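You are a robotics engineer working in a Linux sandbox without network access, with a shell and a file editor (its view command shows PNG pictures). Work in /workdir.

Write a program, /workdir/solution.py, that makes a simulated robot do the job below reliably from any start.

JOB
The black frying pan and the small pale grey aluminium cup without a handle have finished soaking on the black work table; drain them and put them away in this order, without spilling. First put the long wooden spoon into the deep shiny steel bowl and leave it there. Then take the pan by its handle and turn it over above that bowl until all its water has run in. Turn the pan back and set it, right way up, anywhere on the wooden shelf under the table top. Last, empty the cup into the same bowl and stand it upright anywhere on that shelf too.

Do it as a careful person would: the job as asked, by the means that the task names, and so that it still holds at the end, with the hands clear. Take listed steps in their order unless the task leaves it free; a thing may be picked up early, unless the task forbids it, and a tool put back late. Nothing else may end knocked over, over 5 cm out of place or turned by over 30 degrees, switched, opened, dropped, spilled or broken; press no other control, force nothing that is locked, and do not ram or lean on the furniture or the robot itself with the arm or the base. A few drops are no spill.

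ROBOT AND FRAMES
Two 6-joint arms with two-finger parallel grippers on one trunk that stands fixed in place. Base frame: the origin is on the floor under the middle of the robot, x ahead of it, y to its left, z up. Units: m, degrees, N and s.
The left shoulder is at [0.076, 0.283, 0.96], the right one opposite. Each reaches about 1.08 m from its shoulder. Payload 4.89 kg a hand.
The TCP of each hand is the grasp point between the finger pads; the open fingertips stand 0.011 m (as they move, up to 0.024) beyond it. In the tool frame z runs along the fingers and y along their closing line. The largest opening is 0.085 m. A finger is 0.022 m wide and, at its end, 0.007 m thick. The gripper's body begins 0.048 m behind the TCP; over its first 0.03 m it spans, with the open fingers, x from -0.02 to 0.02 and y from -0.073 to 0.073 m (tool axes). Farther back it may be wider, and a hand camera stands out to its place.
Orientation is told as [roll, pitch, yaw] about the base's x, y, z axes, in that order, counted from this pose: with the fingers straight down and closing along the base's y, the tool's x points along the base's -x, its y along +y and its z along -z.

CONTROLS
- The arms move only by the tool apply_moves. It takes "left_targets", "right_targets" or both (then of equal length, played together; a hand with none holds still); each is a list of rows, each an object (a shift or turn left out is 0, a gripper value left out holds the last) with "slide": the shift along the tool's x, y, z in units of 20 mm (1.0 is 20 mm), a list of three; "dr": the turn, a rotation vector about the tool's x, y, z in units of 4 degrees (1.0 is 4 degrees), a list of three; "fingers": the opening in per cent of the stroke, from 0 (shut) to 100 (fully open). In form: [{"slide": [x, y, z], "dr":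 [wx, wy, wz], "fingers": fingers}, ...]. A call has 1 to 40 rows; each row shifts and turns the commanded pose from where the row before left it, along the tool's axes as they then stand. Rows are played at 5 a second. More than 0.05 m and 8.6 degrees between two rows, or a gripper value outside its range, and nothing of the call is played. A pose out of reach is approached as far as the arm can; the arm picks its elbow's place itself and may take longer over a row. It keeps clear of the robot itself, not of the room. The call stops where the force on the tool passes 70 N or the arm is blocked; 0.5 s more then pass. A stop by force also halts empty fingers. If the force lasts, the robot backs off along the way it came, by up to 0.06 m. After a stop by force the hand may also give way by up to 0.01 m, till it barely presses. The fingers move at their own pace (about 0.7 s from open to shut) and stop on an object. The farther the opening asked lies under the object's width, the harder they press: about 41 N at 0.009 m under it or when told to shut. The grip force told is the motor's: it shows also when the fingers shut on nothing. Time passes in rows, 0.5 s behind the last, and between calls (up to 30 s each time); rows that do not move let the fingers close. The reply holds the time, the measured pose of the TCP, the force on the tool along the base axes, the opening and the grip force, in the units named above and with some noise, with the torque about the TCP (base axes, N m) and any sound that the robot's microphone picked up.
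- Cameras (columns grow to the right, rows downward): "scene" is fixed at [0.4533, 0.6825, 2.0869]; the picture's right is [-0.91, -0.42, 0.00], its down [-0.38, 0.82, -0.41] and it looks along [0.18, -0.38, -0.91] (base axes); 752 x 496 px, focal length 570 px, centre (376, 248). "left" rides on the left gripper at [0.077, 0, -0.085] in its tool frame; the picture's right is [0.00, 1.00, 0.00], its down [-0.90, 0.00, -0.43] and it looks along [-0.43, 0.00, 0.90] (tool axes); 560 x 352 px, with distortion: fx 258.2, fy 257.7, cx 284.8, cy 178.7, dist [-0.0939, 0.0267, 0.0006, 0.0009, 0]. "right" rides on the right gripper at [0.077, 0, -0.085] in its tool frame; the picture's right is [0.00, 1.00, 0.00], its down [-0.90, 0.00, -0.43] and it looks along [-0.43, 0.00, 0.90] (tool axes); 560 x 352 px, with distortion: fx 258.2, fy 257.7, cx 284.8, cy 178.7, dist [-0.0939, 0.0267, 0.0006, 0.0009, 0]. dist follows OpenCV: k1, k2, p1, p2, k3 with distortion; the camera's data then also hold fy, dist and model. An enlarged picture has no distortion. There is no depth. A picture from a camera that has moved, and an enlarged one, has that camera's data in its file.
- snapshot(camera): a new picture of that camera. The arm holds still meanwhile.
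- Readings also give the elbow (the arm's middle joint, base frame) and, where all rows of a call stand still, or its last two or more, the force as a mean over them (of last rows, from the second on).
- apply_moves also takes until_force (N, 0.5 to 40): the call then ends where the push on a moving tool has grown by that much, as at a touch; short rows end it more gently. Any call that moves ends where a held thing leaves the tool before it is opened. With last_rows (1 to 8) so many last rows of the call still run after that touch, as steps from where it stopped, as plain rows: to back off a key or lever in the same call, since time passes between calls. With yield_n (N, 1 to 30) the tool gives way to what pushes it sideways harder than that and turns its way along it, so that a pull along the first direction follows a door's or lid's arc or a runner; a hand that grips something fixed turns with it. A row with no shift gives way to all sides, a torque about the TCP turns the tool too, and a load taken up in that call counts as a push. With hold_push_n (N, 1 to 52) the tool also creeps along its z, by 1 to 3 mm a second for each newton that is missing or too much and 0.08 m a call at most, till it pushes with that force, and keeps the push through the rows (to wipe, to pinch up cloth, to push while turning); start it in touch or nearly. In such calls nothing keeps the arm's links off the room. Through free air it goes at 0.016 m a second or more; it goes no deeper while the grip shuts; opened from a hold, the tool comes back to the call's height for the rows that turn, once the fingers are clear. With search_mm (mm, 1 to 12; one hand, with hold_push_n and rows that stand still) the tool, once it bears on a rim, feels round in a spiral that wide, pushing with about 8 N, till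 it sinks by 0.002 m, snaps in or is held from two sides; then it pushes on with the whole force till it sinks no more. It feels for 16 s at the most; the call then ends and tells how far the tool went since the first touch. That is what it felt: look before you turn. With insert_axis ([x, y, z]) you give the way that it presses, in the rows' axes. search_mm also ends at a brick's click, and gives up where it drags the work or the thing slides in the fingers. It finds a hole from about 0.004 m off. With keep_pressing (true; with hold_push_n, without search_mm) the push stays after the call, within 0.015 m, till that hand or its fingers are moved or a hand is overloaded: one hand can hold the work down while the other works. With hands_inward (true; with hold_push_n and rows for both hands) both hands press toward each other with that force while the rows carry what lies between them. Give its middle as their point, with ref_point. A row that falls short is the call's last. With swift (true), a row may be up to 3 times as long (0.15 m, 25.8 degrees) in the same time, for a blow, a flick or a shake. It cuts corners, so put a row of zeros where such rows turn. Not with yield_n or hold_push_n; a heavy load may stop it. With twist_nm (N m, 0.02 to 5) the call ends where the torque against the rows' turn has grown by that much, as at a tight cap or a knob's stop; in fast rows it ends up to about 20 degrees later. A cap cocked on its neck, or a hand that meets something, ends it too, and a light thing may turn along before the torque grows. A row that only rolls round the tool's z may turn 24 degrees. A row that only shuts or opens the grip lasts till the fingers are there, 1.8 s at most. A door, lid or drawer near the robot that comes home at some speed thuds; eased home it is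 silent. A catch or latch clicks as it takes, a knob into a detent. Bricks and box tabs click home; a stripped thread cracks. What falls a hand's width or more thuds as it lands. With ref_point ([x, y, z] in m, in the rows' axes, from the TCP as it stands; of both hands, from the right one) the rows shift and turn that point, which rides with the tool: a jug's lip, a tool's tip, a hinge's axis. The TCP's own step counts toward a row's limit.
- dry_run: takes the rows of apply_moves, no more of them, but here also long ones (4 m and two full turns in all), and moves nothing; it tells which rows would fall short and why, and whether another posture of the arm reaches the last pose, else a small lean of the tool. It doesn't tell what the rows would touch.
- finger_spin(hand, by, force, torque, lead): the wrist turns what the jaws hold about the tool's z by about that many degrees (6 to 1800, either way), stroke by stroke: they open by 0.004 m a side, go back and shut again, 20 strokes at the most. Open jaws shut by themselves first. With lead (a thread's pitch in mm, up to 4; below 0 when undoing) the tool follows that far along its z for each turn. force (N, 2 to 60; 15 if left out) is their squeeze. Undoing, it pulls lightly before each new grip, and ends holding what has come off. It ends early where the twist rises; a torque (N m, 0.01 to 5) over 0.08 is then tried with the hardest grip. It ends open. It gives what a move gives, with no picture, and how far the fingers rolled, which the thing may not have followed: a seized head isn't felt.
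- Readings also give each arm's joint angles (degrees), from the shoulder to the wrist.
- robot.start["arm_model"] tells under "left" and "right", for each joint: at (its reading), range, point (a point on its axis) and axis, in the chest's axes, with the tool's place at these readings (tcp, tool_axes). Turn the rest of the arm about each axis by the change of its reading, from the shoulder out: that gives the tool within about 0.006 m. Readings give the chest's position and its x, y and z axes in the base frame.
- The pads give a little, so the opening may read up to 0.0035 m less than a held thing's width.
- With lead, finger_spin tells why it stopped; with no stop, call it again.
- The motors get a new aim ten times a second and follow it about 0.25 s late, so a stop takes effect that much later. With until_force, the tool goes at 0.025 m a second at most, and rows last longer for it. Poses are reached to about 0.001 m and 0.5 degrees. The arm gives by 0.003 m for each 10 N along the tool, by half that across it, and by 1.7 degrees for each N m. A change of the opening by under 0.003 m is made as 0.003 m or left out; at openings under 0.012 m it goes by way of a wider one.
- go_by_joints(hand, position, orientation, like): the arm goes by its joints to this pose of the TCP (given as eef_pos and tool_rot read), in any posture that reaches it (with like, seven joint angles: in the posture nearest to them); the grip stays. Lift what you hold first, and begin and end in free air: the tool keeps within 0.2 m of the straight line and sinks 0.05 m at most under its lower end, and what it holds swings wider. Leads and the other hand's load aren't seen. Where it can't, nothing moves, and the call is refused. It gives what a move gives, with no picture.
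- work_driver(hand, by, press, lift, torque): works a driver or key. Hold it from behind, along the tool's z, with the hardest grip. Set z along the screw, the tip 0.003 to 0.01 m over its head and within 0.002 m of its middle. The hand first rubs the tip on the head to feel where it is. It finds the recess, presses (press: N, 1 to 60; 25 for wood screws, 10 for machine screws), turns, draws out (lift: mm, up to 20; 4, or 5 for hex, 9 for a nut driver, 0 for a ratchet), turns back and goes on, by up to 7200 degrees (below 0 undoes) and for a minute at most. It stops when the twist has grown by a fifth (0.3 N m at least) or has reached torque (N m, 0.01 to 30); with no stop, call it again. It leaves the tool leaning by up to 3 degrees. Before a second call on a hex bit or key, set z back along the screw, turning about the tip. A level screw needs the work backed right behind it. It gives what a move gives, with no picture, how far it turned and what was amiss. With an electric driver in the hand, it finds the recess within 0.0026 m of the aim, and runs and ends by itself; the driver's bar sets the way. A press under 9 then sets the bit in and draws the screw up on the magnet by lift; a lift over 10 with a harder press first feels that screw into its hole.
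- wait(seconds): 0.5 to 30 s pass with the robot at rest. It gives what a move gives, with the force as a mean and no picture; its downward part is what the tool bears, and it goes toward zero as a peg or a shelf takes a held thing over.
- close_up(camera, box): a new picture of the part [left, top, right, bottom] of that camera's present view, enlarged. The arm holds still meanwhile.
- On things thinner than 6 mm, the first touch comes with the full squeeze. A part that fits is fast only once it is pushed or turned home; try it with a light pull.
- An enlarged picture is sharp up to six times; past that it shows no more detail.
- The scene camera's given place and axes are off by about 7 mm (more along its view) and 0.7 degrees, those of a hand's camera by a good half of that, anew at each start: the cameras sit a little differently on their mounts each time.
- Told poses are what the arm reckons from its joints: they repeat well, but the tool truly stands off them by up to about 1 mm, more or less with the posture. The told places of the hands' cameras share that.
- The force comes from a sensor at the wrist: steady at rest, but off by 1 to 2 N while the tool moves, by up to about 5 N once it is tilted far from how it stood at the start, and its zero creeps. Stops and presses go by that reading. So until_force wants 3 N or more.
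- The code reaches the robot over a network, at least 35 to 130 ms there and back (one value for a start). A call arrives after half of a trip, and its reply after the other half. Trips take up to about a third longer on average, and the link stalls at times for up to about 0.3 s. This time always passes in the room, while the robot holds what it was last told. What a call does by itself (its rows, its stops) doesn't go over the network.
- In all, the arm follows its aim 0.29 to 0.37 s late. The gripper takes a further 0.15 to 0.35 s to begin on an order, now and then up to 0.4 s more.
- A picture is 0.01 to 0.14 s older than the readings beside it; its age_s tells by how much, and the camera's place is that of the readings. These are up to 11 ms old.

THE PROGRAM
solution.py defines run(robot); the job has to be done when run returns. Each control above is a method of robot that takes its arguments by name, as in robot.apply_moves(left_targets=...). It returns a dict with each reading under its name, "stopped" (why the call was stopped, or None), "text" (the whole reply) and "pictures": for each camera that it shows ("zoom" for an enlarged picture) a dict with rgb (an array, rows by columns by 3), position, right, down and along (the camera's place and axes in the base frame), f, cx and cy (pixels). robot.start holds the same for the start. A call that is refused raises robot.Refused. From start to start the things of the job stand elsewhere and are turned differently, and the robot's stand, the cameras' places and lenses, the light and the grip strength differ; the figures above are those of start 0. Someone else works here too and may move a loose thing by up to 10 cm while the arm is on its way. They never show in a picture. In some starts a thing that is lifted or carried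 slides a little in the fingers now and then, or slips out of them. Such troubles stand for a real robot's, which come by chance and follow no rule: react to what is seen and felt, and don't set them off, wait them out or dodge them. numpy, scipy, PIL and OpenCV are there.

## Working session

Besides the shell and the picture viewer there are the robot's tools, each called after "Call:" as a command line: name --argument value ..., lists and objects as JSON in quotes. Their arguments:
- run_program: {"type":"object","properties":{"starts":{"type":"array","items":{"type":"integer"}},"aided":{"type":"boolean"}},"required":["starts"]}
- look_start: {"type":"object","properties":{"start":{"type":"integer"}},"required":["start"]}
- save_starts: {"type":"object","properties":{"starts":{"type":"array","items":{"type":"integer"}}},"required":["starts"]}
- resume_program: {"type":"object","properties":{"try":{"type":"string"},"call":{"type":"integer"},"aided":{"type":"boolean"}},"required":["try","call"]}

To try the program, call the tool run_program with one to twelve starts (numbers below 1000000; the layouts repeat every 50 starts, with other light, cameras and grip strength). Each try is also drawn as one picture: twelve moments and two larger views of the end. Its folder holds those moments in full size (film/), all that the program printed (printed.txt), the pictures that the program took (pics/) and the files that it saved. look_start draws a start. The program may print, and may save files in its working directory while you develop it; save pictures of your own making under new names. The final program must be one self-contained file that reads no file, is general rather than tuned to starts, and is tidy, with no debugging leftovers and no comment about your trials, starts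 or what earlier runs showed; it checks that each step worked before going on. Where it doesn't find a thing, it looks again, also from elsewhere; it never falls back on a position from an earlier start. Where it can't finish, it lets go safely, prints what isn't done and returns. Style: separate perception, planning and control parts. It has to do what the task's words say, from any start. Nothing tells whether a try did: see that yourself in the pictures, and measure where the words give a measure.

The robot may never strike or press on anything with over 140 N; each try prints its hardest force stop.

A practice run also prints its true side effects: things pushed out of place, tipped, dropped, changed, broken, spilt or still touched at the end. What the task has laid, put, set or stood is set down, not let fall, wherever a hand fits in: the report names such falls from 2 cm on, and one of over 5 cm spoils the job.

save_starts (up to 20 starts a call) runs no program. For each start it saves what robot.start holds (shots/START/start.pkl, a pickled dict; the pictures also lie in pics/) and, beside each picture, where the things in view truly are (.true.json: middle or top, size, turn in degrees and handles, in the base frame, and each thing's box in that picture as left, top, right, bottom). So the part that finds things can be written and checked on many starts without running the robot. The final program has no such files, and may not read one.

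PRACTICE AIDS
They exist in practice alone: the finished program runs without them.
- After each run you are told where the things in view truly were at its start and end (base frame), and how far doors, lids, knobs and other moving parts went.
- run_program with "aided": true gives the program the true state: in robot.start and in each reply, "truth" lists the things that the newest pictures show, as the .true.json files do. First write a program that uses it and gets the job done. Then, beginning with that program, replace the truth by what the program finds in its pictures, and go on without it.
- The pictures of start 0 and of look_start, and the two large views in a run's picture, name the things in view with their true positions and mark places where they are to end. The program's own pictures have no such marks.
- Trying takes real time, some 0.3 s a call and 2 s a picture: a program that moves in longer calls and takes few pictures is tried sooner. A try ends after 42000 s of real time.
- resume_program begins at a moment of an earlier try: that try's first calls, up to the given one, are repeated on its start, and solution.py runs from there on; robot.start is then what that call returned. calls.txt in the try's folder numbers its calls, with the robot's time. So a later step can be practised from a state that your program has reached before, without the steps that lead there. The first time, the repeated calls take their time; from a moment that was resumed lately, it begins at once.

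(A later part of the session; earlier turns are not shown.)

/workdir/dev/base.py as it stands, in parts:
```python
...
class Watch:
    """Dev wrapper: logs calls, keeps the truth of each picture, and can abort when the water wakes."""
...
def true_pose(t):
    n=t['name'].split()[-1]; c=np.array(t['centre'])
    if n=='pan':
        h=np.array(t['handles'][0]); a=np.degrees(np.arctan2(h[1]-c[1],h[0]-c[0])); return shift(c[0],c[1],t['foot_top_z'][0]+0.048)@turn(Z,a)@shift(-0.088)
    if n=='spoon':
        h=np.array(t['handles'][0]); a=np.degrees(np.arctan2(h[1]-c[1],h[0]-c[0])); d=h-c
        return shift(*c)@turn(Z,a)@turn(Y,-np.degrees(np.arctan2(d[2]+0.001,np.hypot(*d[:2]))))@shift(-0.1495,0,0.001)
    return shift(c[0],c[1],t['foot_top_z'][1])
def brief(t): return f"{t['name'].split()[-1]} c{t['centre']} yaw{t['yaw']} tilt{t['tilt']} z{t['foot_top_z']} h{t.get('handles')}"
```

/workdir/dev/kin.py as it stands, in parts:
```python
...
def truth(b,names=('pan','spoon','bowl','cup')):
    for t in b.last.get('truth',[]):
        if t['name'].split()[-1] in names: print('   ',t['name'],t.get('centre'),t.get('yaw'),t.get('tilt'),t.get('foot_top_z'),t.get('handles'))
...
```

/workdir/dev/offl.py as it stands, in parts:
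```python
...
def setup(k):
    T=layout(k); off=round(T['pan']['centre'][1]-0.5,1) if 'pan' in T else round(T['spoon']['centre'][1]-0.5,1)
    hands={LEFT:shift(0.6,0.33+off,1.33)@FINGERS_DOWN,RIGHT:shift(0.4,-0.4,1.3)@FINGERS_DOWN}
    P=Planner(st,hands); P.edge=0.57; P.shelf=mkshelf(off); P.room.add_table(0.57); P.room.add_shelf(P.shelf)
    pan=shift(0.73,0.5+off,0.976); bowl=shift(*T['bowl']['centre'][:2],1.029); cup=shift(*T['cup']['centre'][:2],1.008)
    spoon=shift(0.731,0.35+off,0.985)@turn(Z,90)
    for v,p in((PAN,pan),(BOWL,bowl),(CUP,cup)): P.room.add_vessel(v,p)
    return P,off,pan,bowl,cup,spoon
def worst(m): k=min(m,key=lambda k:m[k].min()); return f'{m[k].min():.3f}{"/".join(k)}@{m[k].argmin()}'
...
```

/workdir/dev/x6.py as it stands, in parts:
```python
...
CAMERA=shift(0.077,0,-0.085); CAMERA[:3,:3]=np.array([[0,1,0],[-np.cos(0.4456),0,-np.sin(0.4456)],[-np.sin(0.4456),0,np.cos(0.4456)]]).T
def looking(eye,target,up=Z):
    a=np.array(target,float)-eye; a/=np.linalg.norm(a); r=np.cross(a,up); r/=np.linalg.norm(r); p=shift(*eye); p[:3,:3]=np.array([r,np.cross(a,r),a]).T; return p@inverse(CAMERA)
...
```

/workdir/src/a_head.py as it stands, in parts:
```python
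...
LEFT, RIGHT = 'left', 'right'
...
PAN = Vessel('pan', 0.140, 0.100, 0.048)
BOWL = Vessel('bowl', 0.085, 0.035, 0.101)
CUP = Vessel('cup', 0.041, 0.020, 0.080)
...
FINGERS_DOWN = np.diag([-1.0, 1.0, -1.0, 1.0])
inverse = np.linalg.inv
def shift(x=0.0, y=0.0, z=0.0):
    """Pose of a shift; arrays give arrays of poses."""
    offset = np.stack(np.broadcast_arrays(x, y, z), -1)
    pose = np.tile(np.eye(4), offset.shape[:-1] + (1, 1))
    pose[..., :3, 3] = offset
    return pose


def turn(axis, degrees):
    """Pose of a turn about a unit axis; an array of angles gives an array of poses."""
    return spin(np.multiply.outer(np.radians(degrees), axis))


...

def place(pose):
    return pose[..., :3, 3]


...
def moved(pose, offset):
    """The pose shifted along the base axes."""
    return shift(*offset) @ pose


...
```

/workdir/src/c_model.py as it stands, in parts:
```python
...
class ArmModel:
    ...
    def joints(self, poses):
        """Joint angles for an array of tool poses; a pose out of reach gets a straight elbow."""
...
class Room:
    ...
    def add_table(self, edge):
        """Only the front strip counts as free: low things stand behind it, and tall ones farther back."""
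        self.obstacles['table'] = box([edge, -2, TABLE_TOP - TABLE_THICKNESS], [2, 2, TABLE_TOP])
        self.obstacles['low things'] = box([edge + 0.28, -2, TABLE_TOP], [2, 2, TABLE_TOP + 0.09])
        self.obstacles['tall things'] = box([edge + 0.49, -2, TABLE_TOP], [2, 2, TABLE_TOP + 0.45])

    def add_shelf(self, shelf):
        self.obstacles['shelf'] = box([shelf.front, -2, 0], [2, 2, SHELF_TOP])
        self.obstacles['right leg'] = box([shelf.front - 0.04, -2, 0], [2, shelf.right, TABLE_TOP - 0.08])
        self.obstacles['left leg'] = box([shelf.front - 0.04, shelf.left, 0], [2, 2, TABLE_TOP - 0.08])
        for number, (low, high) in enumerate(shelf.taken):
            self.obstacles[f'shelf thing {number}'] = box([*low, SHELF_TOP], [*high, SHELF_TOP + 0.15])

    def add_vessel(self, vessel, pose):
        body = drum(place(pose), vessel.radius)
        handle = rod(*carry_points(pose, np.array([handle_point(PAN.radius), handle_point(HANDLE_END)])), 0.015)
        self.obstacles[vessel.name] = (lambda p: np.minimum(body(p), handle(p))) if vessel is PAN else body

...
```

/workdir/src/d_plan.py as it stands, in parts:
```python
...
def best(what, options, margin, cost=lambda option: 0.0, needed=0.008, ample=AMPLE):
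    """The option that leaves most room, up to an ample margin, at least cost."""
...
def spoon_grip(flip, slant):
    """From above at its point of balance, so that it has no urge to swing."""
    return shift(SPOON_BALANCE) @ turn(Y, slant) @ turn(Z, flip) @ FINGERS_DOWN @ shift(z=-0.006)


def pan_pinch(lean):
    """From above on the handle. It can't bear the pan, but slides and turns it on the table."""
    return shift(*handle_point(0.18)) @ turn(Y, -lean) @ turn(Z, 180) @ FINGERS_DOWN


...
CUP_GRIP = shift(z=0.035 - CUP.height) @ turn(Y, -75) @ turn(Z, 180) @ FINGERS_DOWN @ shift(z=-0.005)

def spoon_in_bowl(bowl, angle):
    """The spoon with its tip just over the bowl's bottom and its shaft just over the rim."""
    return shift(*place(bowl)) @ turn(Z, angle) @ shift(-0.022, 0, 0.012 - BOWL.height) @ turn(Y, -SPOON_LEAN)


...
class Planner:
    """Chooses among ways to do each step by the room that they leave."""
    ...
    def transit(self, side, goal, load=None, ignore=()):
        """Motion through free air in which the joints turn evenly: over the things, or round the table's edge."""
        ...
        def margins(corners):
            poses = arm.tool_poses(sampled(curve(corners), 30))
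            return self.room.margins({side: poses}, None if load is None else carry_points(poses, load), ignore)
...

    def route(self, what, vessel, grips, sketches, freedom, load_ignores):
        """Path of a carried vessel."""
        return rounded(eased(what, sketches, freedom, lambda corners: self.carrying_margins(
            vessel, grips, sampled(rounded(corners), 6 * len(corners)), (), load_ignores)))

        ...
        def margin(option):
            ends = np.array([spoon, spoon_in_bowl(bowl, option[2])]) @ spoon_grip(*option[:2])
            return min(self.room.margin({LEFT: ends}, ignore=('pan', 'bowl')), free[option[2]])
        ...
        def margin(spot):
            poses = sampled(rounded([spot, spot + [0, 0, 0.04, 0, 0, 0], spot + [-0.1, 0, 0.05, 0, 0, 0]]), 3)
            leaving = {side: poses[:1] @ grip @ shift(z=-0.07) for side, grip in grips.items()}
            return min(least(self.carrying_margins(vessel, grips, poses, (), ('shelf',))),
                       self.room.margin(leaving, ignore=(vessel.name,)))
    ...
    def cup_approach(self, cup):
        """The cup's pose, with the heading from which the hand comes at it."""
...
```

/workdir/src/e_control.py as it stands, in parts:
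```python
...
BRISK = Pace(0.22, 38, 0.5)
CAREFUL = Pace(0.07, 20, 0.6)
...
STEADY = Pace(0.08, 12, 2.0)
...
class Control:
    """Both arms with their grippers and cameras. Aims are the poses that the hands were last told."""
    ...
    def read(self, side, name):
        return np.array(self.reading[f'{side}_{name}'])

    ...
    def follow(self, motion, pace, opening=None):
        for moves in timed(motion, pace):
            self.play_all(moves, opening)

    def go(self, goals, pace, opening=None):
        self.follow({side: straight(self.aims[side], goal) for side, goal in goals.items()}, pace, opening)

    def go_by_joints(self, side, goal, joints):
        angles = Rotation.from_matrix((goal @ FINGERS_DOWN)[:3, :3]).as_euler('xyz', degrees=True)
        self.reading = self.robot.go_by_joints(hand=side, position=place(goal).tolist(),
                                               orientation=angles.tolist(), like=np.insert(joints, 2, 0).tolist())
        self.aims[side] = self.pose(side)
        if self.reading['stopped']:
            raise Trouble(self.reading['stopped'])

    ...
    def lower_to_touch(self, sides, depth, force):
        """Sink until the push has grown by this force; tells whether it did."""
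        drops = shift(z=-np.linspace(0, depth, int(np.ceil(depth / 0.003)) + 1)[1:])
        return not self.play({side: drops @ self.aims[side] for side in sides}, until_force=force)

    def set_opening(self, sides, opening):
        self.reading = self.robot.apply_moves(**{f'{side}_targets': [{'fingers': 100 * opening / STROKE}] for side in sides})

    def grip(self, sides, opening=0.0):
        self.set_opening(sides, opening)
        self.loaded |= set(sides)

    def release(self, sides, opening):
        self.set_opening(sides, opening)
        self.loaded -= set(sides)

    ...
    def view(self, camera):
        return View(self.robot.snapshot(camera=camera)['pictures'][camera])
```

View /workdir/v/m.jpg

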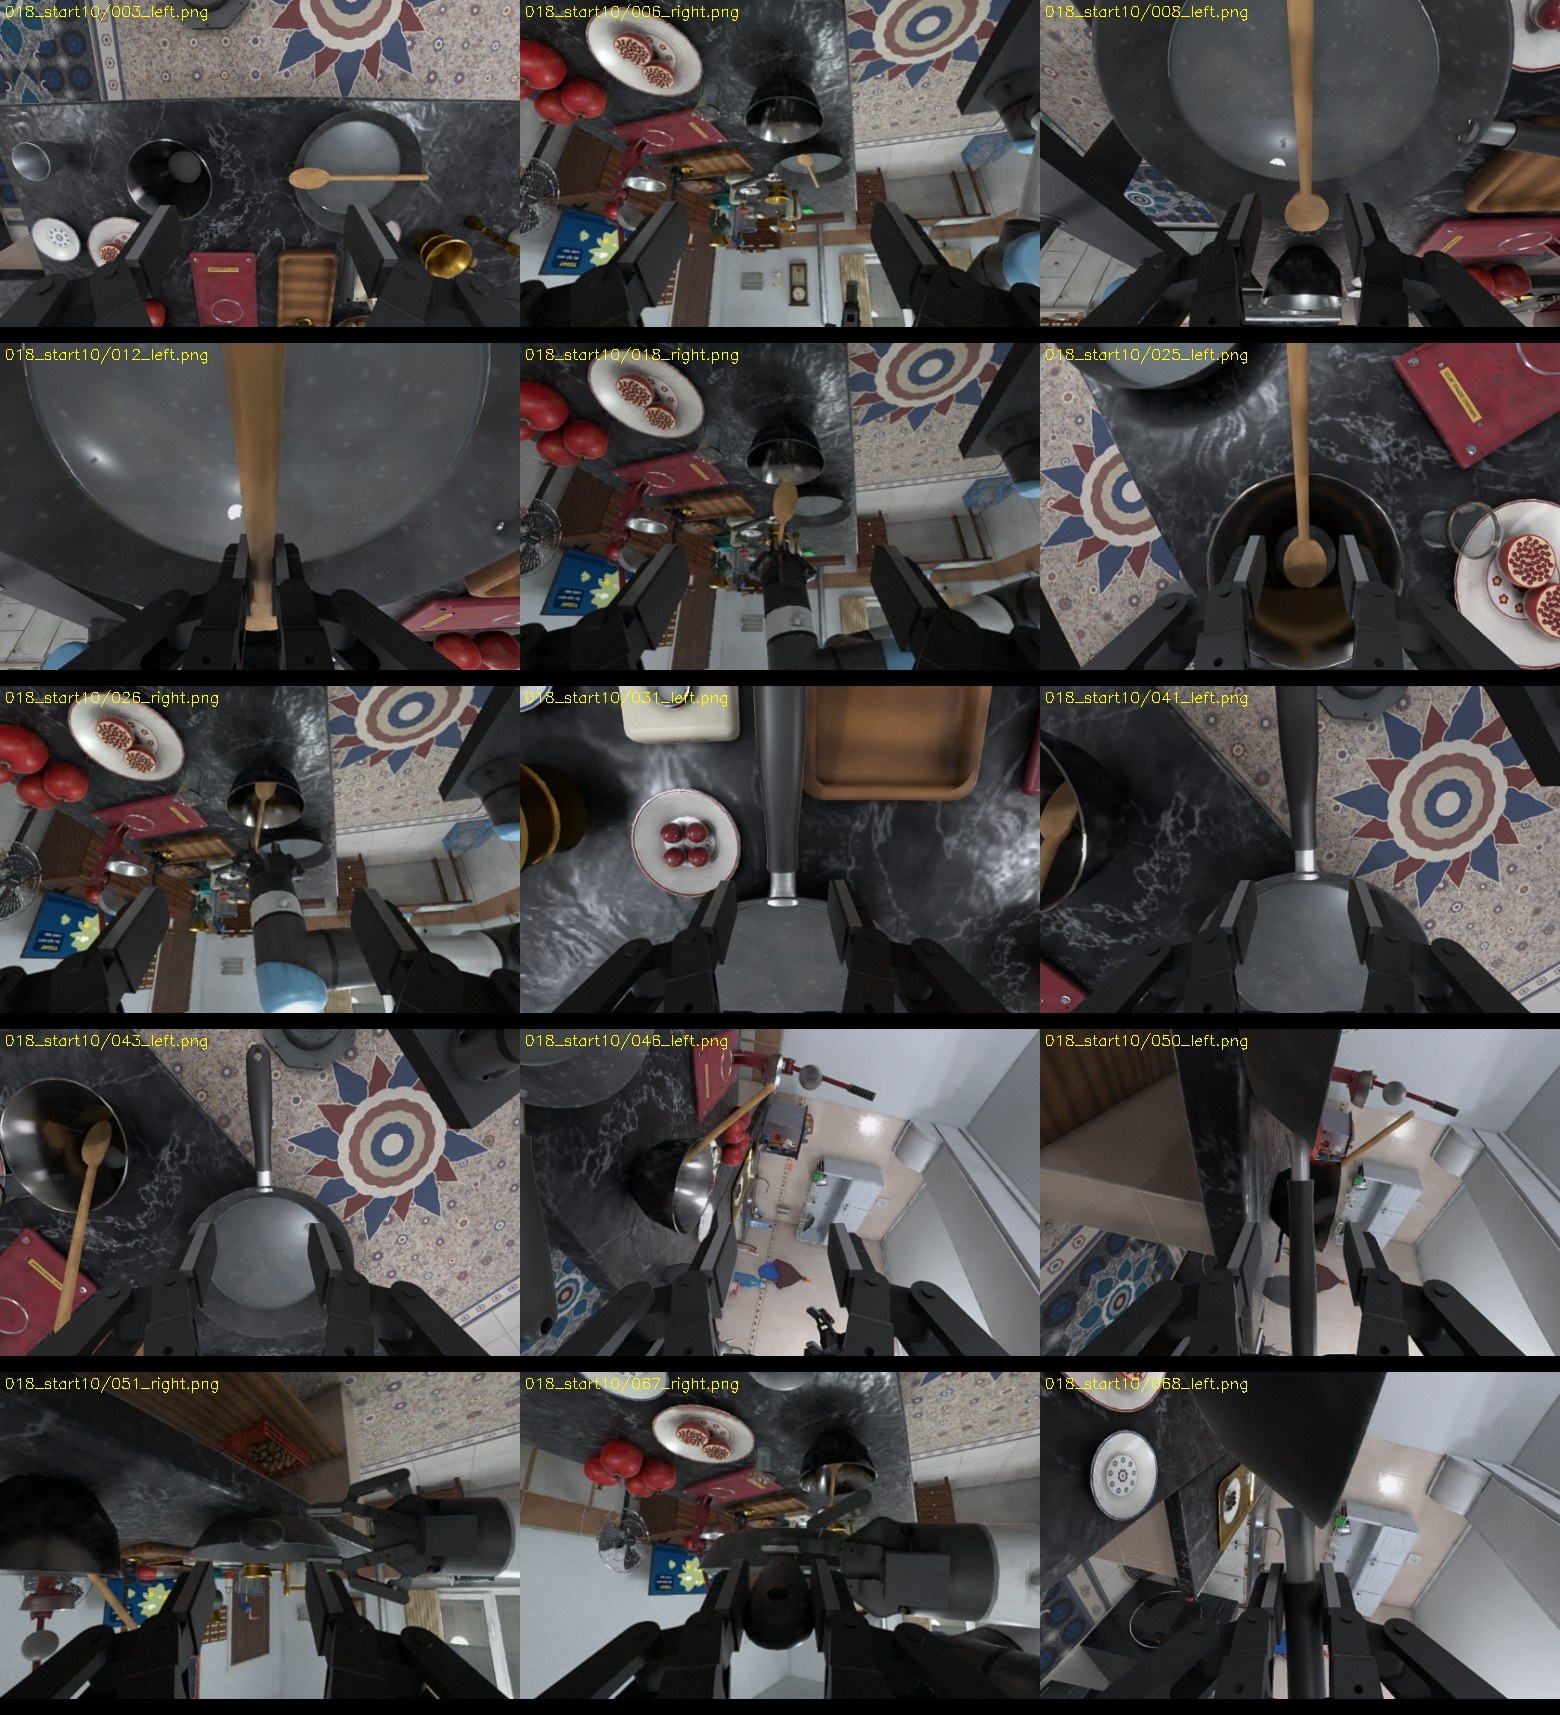

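```bash
cd /workdir; cat > /tmp/c1.py <<'E'
exec(open('/workdir/dev/offl.py').read())
rows=[]
for k in range(40):
    s=pickle.load(open(f'shots/{k}/start.pkl','rb')); r=[]
    for side in('left','right'):
        T=shift(*s[side+'_eef_pos']); T[:3,:3]=Rotation.from_euler('xyz',s[side+'_tool_rot'],degrees=True).as_matrix(); T=T@FINGERS_DOWN
        p=s['pictures'][side]; C=shift(*p['position']); C[:3,:3]=np.array([p['right'],p['down'],p['along']]).T; M=inverse(T)@C
        r+=[*place(M),*M[:3,2],p['f'],p['cx'],p['cy'],p['dist'][0],*p['rgb'].shape[:2],*s[side+'_eef_pos'],*s[side+'_tool_rot']]
    rows.append(r)
rows=np.array(rows); print(rows.min(0)[:18],rows.max(0)[:18],rows.min(0)[18:],rows.max(0)[18:],sep='\n'); print(np.unique(rows[:,:6].round(2),axis=0)[:12]); print(list(s['pictures']['left']))
E
python3 /tmp/c1.py
```

```text
[  0.076  -0.001  -0.086  -0.433  -0.002   0.902 258.2   284.8   178.7    -0.094 352.    560.      0.231   0.228   1.279  -0.1    -0.3    -0.4  ]
[  0.079   0.     -0.084  -0.429   0.002   0.903 258.2   284.8   178.7    -0.094 352.    560.      0.459   0.487   1.377   0.2     0.1     0.1  ]
[  0.075  -0.001  -0.085  -0.433  -0.002   0.902 258.2   284.8   178.7    -0.094 352.    560.      0.382  -0.067   1.278  -0.1    -0.1    -0.1  ]
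[  0.078   0.001  -0.083  -0.429   0.003   0.903 258.2   284.8   178.7    -0.094 352.    560.      0.388   0.063   1.335   0.1     0.1     0.1  ]
[[ 0.08  0.   -0.09 -0.43 -0.    0.9 ]
 [ 0.08  0.   -0.08 -0.43  0.    0.9 ]]
['position', 'right', 'down', 'along', 'f', 'cx', 'cy', 'fy', 'dist', 'model', 'age_s', 'rgb']
```

```bash
cd /workdir; python3 - <<'E'
s=open('src/d_plan.py').read()
s=s.replace('''def spoon_in_bowl(''','''def looking(target, distance, way, dip, roll=180.0):
    """Tool pose whose camera has the target in the part of its picture that the fingers leave free."""
    camera = shift(*target) @ turn(Z, way - 90) @ turn(X, -90 - dip) @ shift(z=-distance) @ turn(Z, roll) @ turn(X, -9)
    return camera @ inverse(CAMERA)


def spoon_in_bowl(''')
s=s.replace('''    def route(self''','''    def viewpoints(self, side, target, distance, dips=(75, 55)):
        """Poses to look at a place from, the nearest first and each from another side."""
        arm = self.arms[side]
        now, rated = arm.joints(self.hands[side][None]), []
        for way, dip, roll in product(range(-90, 91, 30), dips, range(0, 360, 45)):
            pose = looking(target, distance, way, dip, roll)[None]
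            if self.room.margin({side: pose}) > 0.025:
                rated.append((np.linalg.norm(arm.joints(pose) - now) + 2 * abs(dip - dips[0]), way, pose[0]))
        while rated:
            _, way, pose = min(rated, key=lambda entry: entry[0])
            rated = [entry for entry in rated if abs(entry[1] - way) > 45]
            yield pose

    def route(self''')
open('src/d_plan.py','w').write(s)
s=open('src/a_head.py').read()
s=s.replace('''def place(pose):''','''CAMERA = shift(0.077, 0, -0.085) @ turn(Y, -25.5) @ turn(Z, 90)


def place(pose):''')
open('src/a_head.py','w').write(s)
E
cat > dev/x7.py <<'E'
class View:
    def __init__(s,p): s.p=p
BOTH=(LEFT,RIGHT)
def run(robot):
    try: main(Watch(robot))
    except Woke: print('WOKE')
    except Trouble as e: print('TROUBLE',e)
def main(w):
    C=Control(w); P=Planner(w.start,C.aims); room=P.room; H=C.aims; tags=[]
    def see(side,tag):
        C.view(side); open('tags.txt','a').write(f"{tag} {side} {C.read(side,'opening')} {json.dumps(C.pose(side).tolist())}\n")
    C.go({s:shift(0.62,y,1.35)@turn(Y,8)@FINGERS_DOWN for s,y in((LEFT,0.5),(RIGHT,0.0))},BRISK); see(LEFT,'over'); see(RIGHT,'over')
    pan,bowl,cup,spoon=(true_pose(w.truth[n]) for n in('pan','bowl','cup','spoon')); off=round(place(pan)[1]-0.5,1)
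    P.edge=0.57; P.shelf=NS(front=0.72,right=0.11+off,left=1.08+off,taken=[((0.85,0.68+off),(1.15,1.05+off))]); room.add_table(0.57); room.add_shelf(P.shelf)
    for v,p in((PAN,pan),(BOWL,bowl),(CUP,cup)): room.add_vessel(v,p)
    C.follow(P.transit(RIGHT,looking(place(bowl)+[0,-0.05,0],0.58,75,46)),BRISK); see(RIGHT,'watch')
    C.follow(P.transit(LEFT,shift(0.43,0.6+off,0.92)@turn(Y,-20)@FINGERS_DOWN),BRISK); see(LEFT,'shelf'); C.set_opening([LEFT],0.03); see(LEFT,'shut')
    C.follow(P.transit(LEFT,looking(place(pan@shift(0.07)),0.36,0,80,180)),BRISK,0.085); see(LEFT,'pan')
    g=pan@pan_pinch(11); C.follow(P.transit(LEFT,g@shift(z=-0.15),ignore=('low things',)),BRISK,0.06); see(LEFT,'pinch')
    g=spoon@spoon_grip(180,25); C.follow(P.transit(LEFT,g@shift(z=-0.14),ignore=('low things',)),BRISK,0.05); see(LEFT,'spoon')
    cup=P.cup_approach(cup); g=cup@CUP_GRIP
    C.follow(P.transit(LEFT,shift(0.5,0.45,1.3)@FINGERS_DOWN),BRISK,0.085)
    P.arms[LEFT].flipped=True; high=shift(0.55,0.35,1.25)@turn(Z,-15)@CUP_GRIP; q=P.arms[LEFT].joints(high[None])[0]
    C.go_by_joints(LEFT,high,q); print(q,C.read(LEFT,'joint angles'))
    C.follow(P.transit(LEFT,moved(g@shift(z=-0.11),0.06*Z)),BRISK); see(LEFT,'cupfar'); see(RIGHT,'watch2')
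    C.go({LEFT:g@shift(z=-0.07)},CAREFUL); see(LEFT,'cupnear')
    w.verbose=(LEFT,)
    C.go({LEFT:g},CAREFUL); C.grip([LEFT]); see(LEFT,'cupgrip'); print(brief(w.truth['cup']),C.read(LEFT,'grasp_force'))
    C.go({LEFT:moved(g,0.03*Z)},STEADY); see(LEFT,'cuplift'); print(brief(w.truth['cup']))
    C.go({LEFT:moved(g,0.004*Z)},STEADY); C.lower_to_touch([LEFT],0.009,3); C.release([LEFT],0.085); w.verbose=False; C.go({LEFT:g@shift(z=-0.07)},CAREFUL); see(LEFT,'cupback'); print(brief(w.truth['cup']))
E
./mk.sh src/a_head.py src/c_model.py src/d_plan.py src/e_control.py dev/base.py dev/x7.py; python3 - <<'E'
exec(open('/workdir/dev/offl.py').read())
for k in (0,10,32,33):
    P,off,pan,bowl,cup,spoon=setup(k)
    for s,p in((RIGHT,looking(place(bowl)+[0,-0.05,0],0.58,75,46)),(LEFT,looking(place(pan@shift(0.07)),0.36,0,80,180)),(LEFT,shift(0.43,0.6+off,0.92)@turn(Y,-20)@FINGERS_DOWN)):
        print(s,place(p),p[:3,2],worst(P.room.margins({s:p[None]})))
    P.arms[LEFT].flipped=True; p=shift(0.55,0.35,1.25)@turn(Z,-15)@CUP_GRIP; print(worst(P.room.margins({LEFT:p[None]})))
E
```

```text
right [ 0.603 -0.193  1.406] [ 0.12   0.446 -0.887] 0.060right/joints@0
left [0.804 0.5   1.237] [-0.113  0.    -0.994] -0.020left/joints@0
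left [0.43 0.6  0.92] [ 0.342  0.    -0.94 ] 0.045left/joints@0
0.043left/itself@0
right [ 0.647 -0.219  1.406] [ 0.12   0.446 -0.887] 0.038right/joints@0
left [0.804 0.5   1.237] [-0.113  0.    -0.994] -0.020left/joints@0
left [0.43 0.6  0.92] [ 0.342  0.    -0.94 ] 0.045left/joints@0
0.043left/itself@0
right [0.714 0.091 1.406] [ 0.12   0.446 -0.887] -0.020right/joints@0
left [0.804 0.7   1.237] [-0.113  0.    -0.994] -0.020left/joints@0
left [0.43 0.8  0.92] [ 0.342  0.    -0.94 ] 0.080left/itself@0
0.043left/itself@0
right [ 0.694 -0.035  1.406] [ 0.12   0.446 -0.887] -0.020right/joints@0
left [0.804 0.6   1.237] [-0.113  0.    -0.994] -0.020left/joints@0
left [0.43 0.7  0.92] [ 0.342  0.    -0.94 ] 0.062left/joints@0
0.043left/itself@0
```

```bash
cd /workdir; python3 - <<'E'
s=open('src/d_plan.py').read()
s=s.replace('''    def route(self''','''    def lookout(self, bowl):
        """Pose from which the right hand watches the bowl, out of the left arm's way."""
        def pose(option):
            return looking(place(bowl) - 0.05 * Y, *option)
        return pose(best('watch the bowl', product((0.58, 0.68), (75, 60), (44, 36), (180, 135, 225)),
                         lambda option: self.room.margin({RIGHT: pose(option)[None]}),
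                         lambda option: 0.02 * option[0] - 1e-4 * (option[1] + option[2] - abs(option[3] - 180) / 9)))

    def route(self''')
open('src/d_plan.py','w').write(s)
s=open('dev/x7.py').read()
s=s.replace("looking(place(bowl)+[0,-0.05,0],0.58,75,46)","P.lookout(bowl)").replace("looking(place(pan@shift(0.07)),0.36,0,80,180)","next(P.viewpoints(LEFT,place(pan@shift(0.05)),0.36))")
open('dev/x7.py','w').write(s)
E
./mk.sh src/a_head.py src/c_model.py src/d_plan.py src/e_control.py dev/base.py dev/x7.py; python3 - <<'E'
exec(open('/workdir/dev/offl.py').read())
for k in (0,10,32,33):
    P,off,pan,bowl,cup,spoon=setup(k); t=time.time()
    for s,p in((RIGHT,P.lookout(bowl)),*((LEFT,p) for p in P.viewpoints(LEFT,place(pan@shift(0.05)),0.36))):
        print(s,place(p),p[:3,2],p[:3,0],worst(P.room.margins({s:p[None]})))
    print(time.time()-t)
E
```

```text
right [ 0.599 -0.206  1.396] [ 0.127  0.476 -0.87 ] [-0.225 -0.841 -0.492] 0.072right/itself@0
left [0.762 0.5   1.237] [-0.026  0.    -1.   ] [-1.    -0.     0.026] 0.034left/joints@0
left [0.771 0.484 1.237] [-0.013 -0.023 -1.   ] [-0.5   -0.866  0.026] 0.030left/joints@0
left [0.771 0.516 1.237] [-0.013  0.023 -1.   ] [-0.5    0.866  0.026] 0.029left/joints@0
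0.12809038162231445
right [ 0.643 -0.232  1.396] [ 0.127  0.476 -0.87 ] [-0.225 -0.841 -0.492] 0.053right/joints@0
left [0.762 0.5   1.237] [-0.026  0.    -1.   ] [-1.    -0.     0.026] 0.034left/joints@0
left [0.771 0.484 1.237] [-0.013 -0.023 -1.   ] [-0.5   -0.866  0.026] 0.030left/joints@0
left [0.771 0.516 1.237] [-0.013  0.023 -1.   ] [-0.5    0.866  0.026] 0.029left/joints@0
0.1281733512878418
right [0.698 0.032 1.349] [ 0.158  0.588 -0.793] [-0.205 -0.766 -0.609] 0.042right/joints@0
left [0.748 0.665 1.233] [ 0.054  0.201 -0.978] [-0.728  0.678  0.099] 0.058left/joints@0
left [0.76  0.596 1.215] [ 0.047  0.483 -0.874] [-0.296  0.842  0.45 ] 0.070left/itself@0
left [0.733 0.711 1.233] [ 0.201  0.053 -0.978] [0.223 0.97  0.099] 0.071left/joints@0
0.13060832023620605
right [ 0.654 -0.049  1.385] [ 0.336  0.479 -0.811] [ 0.48  -0.828 -0.29 ] 0.077right/itself@0
left [0.769 0.553 1.233] [-0.053  0.201 -0.978] [-0.97   0.223  0.099] 0.030left/joints@0
left [0.695 0.69  1.206] [ 0.233 -0.367 -0.901] [-0.961 -0.228 -0.156] 0.075left/itself@0
left [0.78  0.486 1.211] [ 0.     0.522 -0.853] [0.    0.853 0.522] 0.067left/joints@0
left [0.745 0.7   1.215] [ 0.201 -0.442 -0.874] [ 0.678 -0.581  0.45 ] 0.031left/joints@0
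0.13165545463562012
```

Call:
run_program --starts '[101,103,105,108,110,113,117,122,129,132,133,135]' --aided true

```text
start 101: the program ran to its end; ended at 2 s after 1 calls; force stops 0; side effects: none; picture: runs/019_start101/film.png
truly, at the start (base frame, m): wooden spoon middle [0.731, 0.5, 0.984], turned -90.0 degrees; deep steel bowl middle [0.708, 0.163, 0.978], turned -46.0 degrees; frying pan middle [0.818, 0.5, 0.971], turned 0.0 degrees; aluminium cup middle [0.748, -0.147, 0.968], turned -124.0 degrees
truly, at the end (base frame, m): wooden spoon middle [0.731, 0.5, 0.984], turned -90.0 degrees; deep steel bowl middle [0.708, 0.163, 0.978], turned -46.0 degrees; frying pan middle [0.818, 0.5, 0.971], turned 0.0 degrees; aluminium cup middle [0.748, -0.147, 0.968], turned -124.0 degrees
TROUBLE the left arm fell short of its goal

start 103: the program ran to its end; ended at 3 s after 1 calls; force stops 0; side effects: none; picture: runs/019_start103/film.png
truly, at the start (base frame, m): wooden spoon middle [0.731, 0.5, 0.984], turned -90.0 degrees; deep steel bowl middle [0.717, 0.196, 0.978], turned 155.0 degrees; frying pan middle [0.818, 0.5, 0.971], turned 0.0 degrees; aluminium cup middle [0.657, -0.13, 0.968], turned 71.0 degrees
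truly, at the end (base frame, m): wooden spoon middle [0.731, 0.5, 0.984], turned -90.0 degrees; deep steel bowl middle [0.717, 0.196, 0.978], turned 155.0 degrees; frying pan middle [0.818, 0.5, 0.971], turned 0.0 degrees; aluminium cup middle [0.657, -0.13, 0.968], turned 71.0 degrees
TROUBLE the left arm fell short of its goal

start 105: the program ran to its end; ended at 2 s after 1 calls; force stops 0; side effects: none; picture: runs/019_start105/film.png
truly, at the start (base frame, m): wooden spoon middle [0.731, 0.6, 0.984], turned -90.0 degrees; deep steel bowl middle [0.718, 0.218, 0.978], turned 104.0 degrees; frying pan middle [0.818, 0.6, 0.971], turned 0.0 degrees; aluminium cup middle [0.615, 0.044, 0.968], turned -175.0 degrees
truly, at the end (base frame, m): wooden spoon middle [0.731, 0.6, 0.984], turned -90.0 degrees; deep steel bowl middle [0.718, 0.218, 0.978], turned 104.0 degrees; frying pan middle [0.818, 0.6, 0.971], turned 0.0 degrees; aluminium cup middle [0.615, 0.044, 0.968], turned -175.0 degrees
TROUBLE the left arm fell short of its goal

start 108: the program ran to its end; ended at 2 s after 1 calls; force stops 0; side effects: none; picture: runs/019_start108/film.png
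truly, at the start (base frame, m): wooden spoon middle [0.731, 0.5, 0.984], turned -90.0 degrees; deep steel bowl middle [0.644, 0.202, 0.978], turned 170.0 degrees; frying pan middle [0.818, 0.5, 0.971], turned 0.0 degrees; aluminium cup middle [0.68, -0.151, 0.968], turned 76.0 degrees
truly, at the end (base frame, m): wooden spoon middle [0.731, 0.5, 0.984], turned -90.0 degrees; deep steel bowl middle [0.644, 0.202, 0.978], turned 170.0 degrees; frying pan middle [0.818, 0.5, 0.971], turned 0.0 degrees; aluminium cup middle [0.68, -0.151, 0.968], turned 76.0 degrees
TROUBLE the left arm fell short of its goal

start 110: the program ran to its end; ended at 2 s after 1 calls; force stops 0; side effects: none; picture: runs/019_start110/film.png
truly, at the start (base frame, m): wooden spoon middle [0.731, 0.5, 0.984], turned -90.0 degrees; deep steel bowl middle [0.723, 0.116, 0.978], turned -163.0 degrees; frying pan middle [0.818, 0.5, 0.971], turned 0.0 degrees; work table shelf top [1.0, 0.59, 0.425], turned -90.0 degrees; aluminium cup middle [0.685, -0.183, 0.968], turned 173.0 degrees
truly, at the end (base frame, m): wooden spoon middle [0.731, 0.5, 0.984], turned -90.0 degrees; deep steel bowl middle [0.723, 0.116, 0.978], turned -163.0 degrees; frying pan middle [0.818, 0.5, 0.971], turned 0.0 degrees; work table shelf top [1.0, 0.59, 0.425], turned -90.0 degrees; aluminium cup middle [0.685, -0.183, 0.968], turned 173.0 degrees
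TROUBLE the left arm fell short of its goal

start 113: the program ran to its end; ended at 2 s after 1 calls; force stops 0; side effects: none; picture: runs/019_start113/film.png
truly, at the start (base frame, m): wooden spoon middle [0.731, 0.5, 0.984], turned -90.0 degrees; deep steel bowl middle [0.749, 0.221, 0.978], turned -164.0 degrees; frying pan middle [0.818, 0.5, 0.971], turned 0.0 degrees; aluminium cup middle [0.761, 0.004, 0.968], turned -74.0 degrees
truly, at the end (base frame, m): wooden spoon middle [0.731, 0.5, 0.984], turned -90.0 degrees; deep steel bowl middle [0.749, 0.221, 0.978], turned -164.0 degrees; frying pan middle [0.818, 0.5, 0.971], turned 0.0 degrees; aluminium cup middle [0.761, 0.004, 0.968], turned -74.0 degrees
TROUBLE the left arm fell short of its goal

start 117: the program ran to its end; ended at 2 s after 1 calls; force stops 0; side effects: none; picture: runs/019_start117/film.png
truly, at the start (base frame, m): wooden spoon middle [0.731, 0.5, 0.984], turned -90.0 degrees; deep steel bowl middle [0.722, 0.181, 0.978], turned -82.0 degrees; frying pan middle [0.818, 0.5, 0.971], turned 0.0 degrees; aluminium cup middle [0.739, -0.163, 0.968], turned 153.0 degrees
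truly, at the end (base frame, m): wooden spoon middle [0.731, 0.5, 0.984], turned -90.0 degrees; deep steel bowl middle [0.722, 0.181, 0.978], turned -82.0 degrees; frying pan middle [0.818, 0.5, 0.971], turned 0.0 degrees; aluminium cup middle [0.739, -0.163, 0.968], turned 153.0 degrees
TROUBLE the left arm fell short of its goal

start 122: the program ran to its end; ended at 2 s after 1 calls; force stops 0; side effects: none; picture: runs/019_start122/film.png
truly, at the start (base frame, m): wooden spoon middle [0.731, 0.5, 0.984], turned -90.0 degrees; deep steel bowl middle [0.708, 0.21, 0.978], turned -116.0 degrees; frying pan middle [0.818, 0.5, 0.971], turned 0.0 degrees; aluminium cup middle [0.637, -0.063, 0.968], turned -86.0 degrees
truly, at the end (base frame, m): wooden spoon middle [0.731, 0.5, 0.984], turned -90.0 degrees; deep steel bowl middle [0.708, 0.21, 0.978], turned -116.0 degrees; frying pan middle [0.818, 0.5, 0.971], turned 0.0 degrees; aluminium cup middle [0.637, -0.063, 0.968], turned -86.0 degrees
TROUBLE the left arm fell short of its goal

start 129: the program ran to its end; ended at 2 s after 1 calls; force stops 0; side effects: none; picture: runs/019_start129/film.png
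truly, at the start (base frame, m): wooden spoon middle [0.731, 0.5, 0.984], turned -90.0 degrees; deep steel bowl middle [0.656, 0.235, 0.978], turned -1.0 degrees; frying pan middle [0.818, 0.5, 0.971], turned 0.0 degrees; aluminium cup middle [0.742, 0.073, 0.968], turned 21.0 degrees
truly, at the end (base frame, m): wooden spoon middle [0.731, 0.5, 0.984], turned -90.0 degrees; deep steel bowl middle [0.656, 0.235, 0.978], turned -1.0 degrees; frying pan middle [0.818, 0.5, 0.971], turned 0.0 degrees; aluminium cup middle [0.742, 0.073, 0.968], turned 21.0 degrees
TROUBLE the left arm fell short of its goal

start 132: the program ran to its end; ended at 2 s after 1 calls; force stops 0; side effects: none; picture: runs/019_start132/film.png
truly, at the start (base frame, m): wooden spoon middle [0.731, 0.7, 0.984], turned -90.0 degrees; deep steel bowl middle [0.79, 0.426, 0.978], turned 76.0 degrees; frying pan middle [0.818, 0.7, 0.971], turned 0.0 degrees; aluminium cup middle [0.666, 0.182, 0.968], turned 175.0 degrees
truly, at the end (base frame, m): wooden spoon middle [0.731, 0.7, 0.984], turned -90.0 degrees; deep steel bowl middle [0.79, 0.426, 0.978], turned 76.0 degrees; frying pan middle [0.818, 0.7, 0.971], turned 0.0 degrees; aluminium cup middle [0.666, 0.182, 0.968], turned 175.0 degrees
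TROUBLE the left arm fell short of its goal

start 133: the program ran to its end; ended at 2 s after 1 calls; force stops 0; side effects: none; picture: runs/019_start133/film.png
truly, at the start (base frame, m): wooden spoon middle [0.731, 0.6, 0.984], turned -90.0 degrees; deep steel bowl middle [0.77, 0.3, 0.978], turned -90.0 degrees; frying pan middle [0.818, 0.6, 0.971], turned 0.0 degrees; aluminium cup middle [0.624, 0.327, 0.968], turned 99.0 degrees
truly, at the end (base frame, m): wooden spoon middle [0.731, 0.6, 0.984], turned -90.0 degrees; deep steel bowl middle [0.77, 0.3, 0.978], turned -90.0 degrees; frying pan middle [0.818, 0.6, 0.971], turned 0.0 degrees; aluminium cup middle [0.624, 0.327, 0.968], turned 99.0 degrees
TROUBLE the left arm fell short of its goal

start 135: the program ran to its end; ended at 2 s after 1 calls; force stops 0; side effects: none; picture: runs/019_start135/film.png
truly, at the start (base frame, m): wooden spoon middle [0.731, 0.5, 0.984], turned -90.0 degrees; deep steel bowl middle [0.676, 0.153, 0.978], turned -78.0 degrees; frying pan middle [0.818, 0.5, 0.971], turned 0.0 degrees; aluminium cup middle [0.77, -0.01, 0.968], turned -178.0 degrees
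truly, at the end (base frame, m): wooden spoon middle [0.731, 0.5, 0.984], turned -90.0 degrees; deep steel bowl middle [0.676, 0.153, 0.978], turned -78.0 degrees; frying pan middle [0.818, 0.5, 0.971], turned 0.0 degrees; aluminium cup middle [0.77, -0.01, 0.968], turned -178.0 degrees
TROUBLE the left arm fell short of its goal
```

```bash
cd /workdir; ls; wc -l src/* dev/*; cat mk.sh; cat src/a_head.py
```

```text
__pycache__
cam.py
dev
devlib.py
mk.sh
mont.py
pics
runs
shots
solution.py
src
start0
tab.py
v
  148 src/a_head.py
  202 src/c_model.py
  292 src/d_plan.py
  125 src/e_control.py
   37 dev/base.py
   15 dev/e1.py
   35 dev/e2.py
   27 dev/e3.py
   15 dev/e4.py
   11 dev/e5.py
   19 dev/e6.py
    7 dev/e7.py
   25 dev/e8.py
   14 dev/e9.py
   58 dev/kin.py
   51 dev/lib0.py
   40 dev/offl.py
   51 dev/plan0.py
   42 dev/two.py
   45 dev/x1.py
   18 dev/x2.py
   37 dev/x3.py
   69 dev/x4.py
   24 dev/x5.py
   61 dev/x6.py
   30 dev/x7.py
 1498 total
#!/bin/bash
cat "$@" > solution.py; python3 -m py_compile solution.py
"""Put the spoon into the bowl, drain the pan and the cup into it and stand both on the shelf.

The pan is too heavy for one pinch: it is slid round on the table till both hands reach its handle.
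Parts: geometry, perception, planning, control, and the job that joins them.
Poses are 4 x 4 matrices in the base frame; lengths are in m and angles in degrees.
"""
from contextlib import contextmanager
from dataclasses import dataclass
from itertools import product

import cv2
import numpy as np
from scipy.interpolate import BSpline, PchipInterpolator
from scipy.ndimage import gaussian_filter1d, map_coordinates
from scipy.optimize import least_squares
from scipy.spatial.transform import Rotation

# Measures of the furniture and of the things. A vessel's frame lies in the middle of its rim, z up,
# the pan's x along its handle. The spoon's frame lies at the tip of its head, x along its shaft.
TABLE_TOP, TABLE_THICKNESS, SHELF_TOP = 0.928, 0.04, 0.425
SPOON_LENGTH, SPOON_RADIUS = 0.299, 0.006
HANDLE_END, HANDLE_SLOPE = 0.316, 12.0
LEFT, RIGHT = 'left', 'right'


@dataclass(frozen=True)
class Vessel:
    name: str
    radius: float
    foot_radius: float
    height: float


PAN = Vessel('pan', 0.140, 0.100, 0.048)
BOWL = Vessel('bowl', 0.085, 0.035, 0.101)
CUP = Vessel('cup', 0.041, 0.020, 0.080)


class Trouble(Exception):
    """A step that can't be done."""


# ================================================================================================
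# Geometry
# ================================================================================================
X, Y, Z = np.eye(3)
FINGERS_DOWN = np.diag([-1.0, 1.0, -1.0, 1.0])
inverse = np.linalg.inv


def shift(x=0.0, y=0.0, z=0.0):
    """Pose of a shift; arrays give arrays of poses."""
    offset = np.stack(np.broadcast_arrays(x, y, z), -1)
    pose = np.tile(np.eye(4), offset.shape[:-1] + (1, 1))
    pose[..., :3, 3] = offset
    return pose


def turn(axis, degrees):
    """Pose of a turn about a unit axis; an array of angles gives an array of poses."""
    return spin(np.multiply.outer(np.radians(degrees), axis))


def spin(rotation_vector):
    pose = np.tile(np.eye(4), np.shape(rotation_vector)[:-1] + (1, 1))
    pose[..., :3, :3] = Rotation.from_rotvec(rotation_vector).as_matrix()
    return pose


CAMERA = shift(0.077, 0, -0.085) @ turn(Y, -25.5) @ turn(Z, 90)


def place(pose):
    return pose[..., :3, 3]


def heading(pose):
    return np.degrees(np.arctan2(pose[..., 1, 0], pose[..., 0, 0]))


def moved(pose, offset):
    """The pose shifted along the base axes."""
    return shift(*offset) @ pose


def carry_points(poses, points):
    return points @ np.swapaxes(poses[..., :3, :3], -1, -2) + poses[..., None, :3, 3]


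def ring(radius, z=0.0, count=24):
    angle = np.linspace(0, 2 * np.pi, count, endpoint=False)
    return np.c_[radius * np.cos(angle), radius * np.sin(angle), np.full(count, z)]


def steps(poses):
    """Shifts and rotation vectors (degrees) from each pose to the next, in the axes of the former."""
    change = inverse(poses[:-1]) @ poses[1:]
    return place(change), np.degrees(Rotation.from_matrix(change[:, :3, :3]).as_rotvec())


def difference(a, b):
    """Distance and angle between two poses."""
    return tuple(np.linalg.norm(part) for part in steps(np.array([a, b])))


def straight(start, end):
    """Path from one pose to another. A path maps fractions from 0 to 1 to poses."""
    turn_by = Rotation.from_matrix(end[:3, :3] @ start[:3, :3].T).as_rotvec()

    def path(fractions):
        poses = spin(np.outer(fractions, turn_by)) @ start
        poses[:, :3, 3] = place(start) + np.outer(fractions, place(end) - place(start))
        return poses
    return path


def curve(corners):
    """Function of fractions that runs from the first row to the last and rounds the rows between."""
    degree = min(2, len(corners) - 1)
    knots = np.r_[[0.0] * degree, np.linspace(0, 1, len(corners) - degree + 1), [1.0] * degree]
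    return BSpline(knots, np.array(corners, float), degree)


def rounded(corners):
    """Path along corners of (x, y, z, heading, pitch, roll)."""
    line = curve(corners)

    def path(fractions):
        x, y, z, angle, pitch, roll = line(fractions).T
        return shift(x, y, z) @ turn(Z, angle) @ turn(Y, pitch) @ turn(X, roll)
    return path


def corner(pose, near=0.0):
    """A pose as a corner, with the heading that lies within half a turn of near."""
    roll, pitch, angle = Rotation.from_matrix(pose[:3, :3]).as_euler('xyz', degrees=True)
    return np.r_[place(pose), (angle - near + 180) % 360 - 180 + near, pitch, roll]


def holding(path, grips):
    """The motion (a path for each hand) that takes a gripped thing along a path."""
    return {side: lambda fractions, grip=grip: path(fractions) @ grip for side, grip in grips.items()}


def sampled(path, count=12):
    return path(np.linspace(0, 1, count))
```

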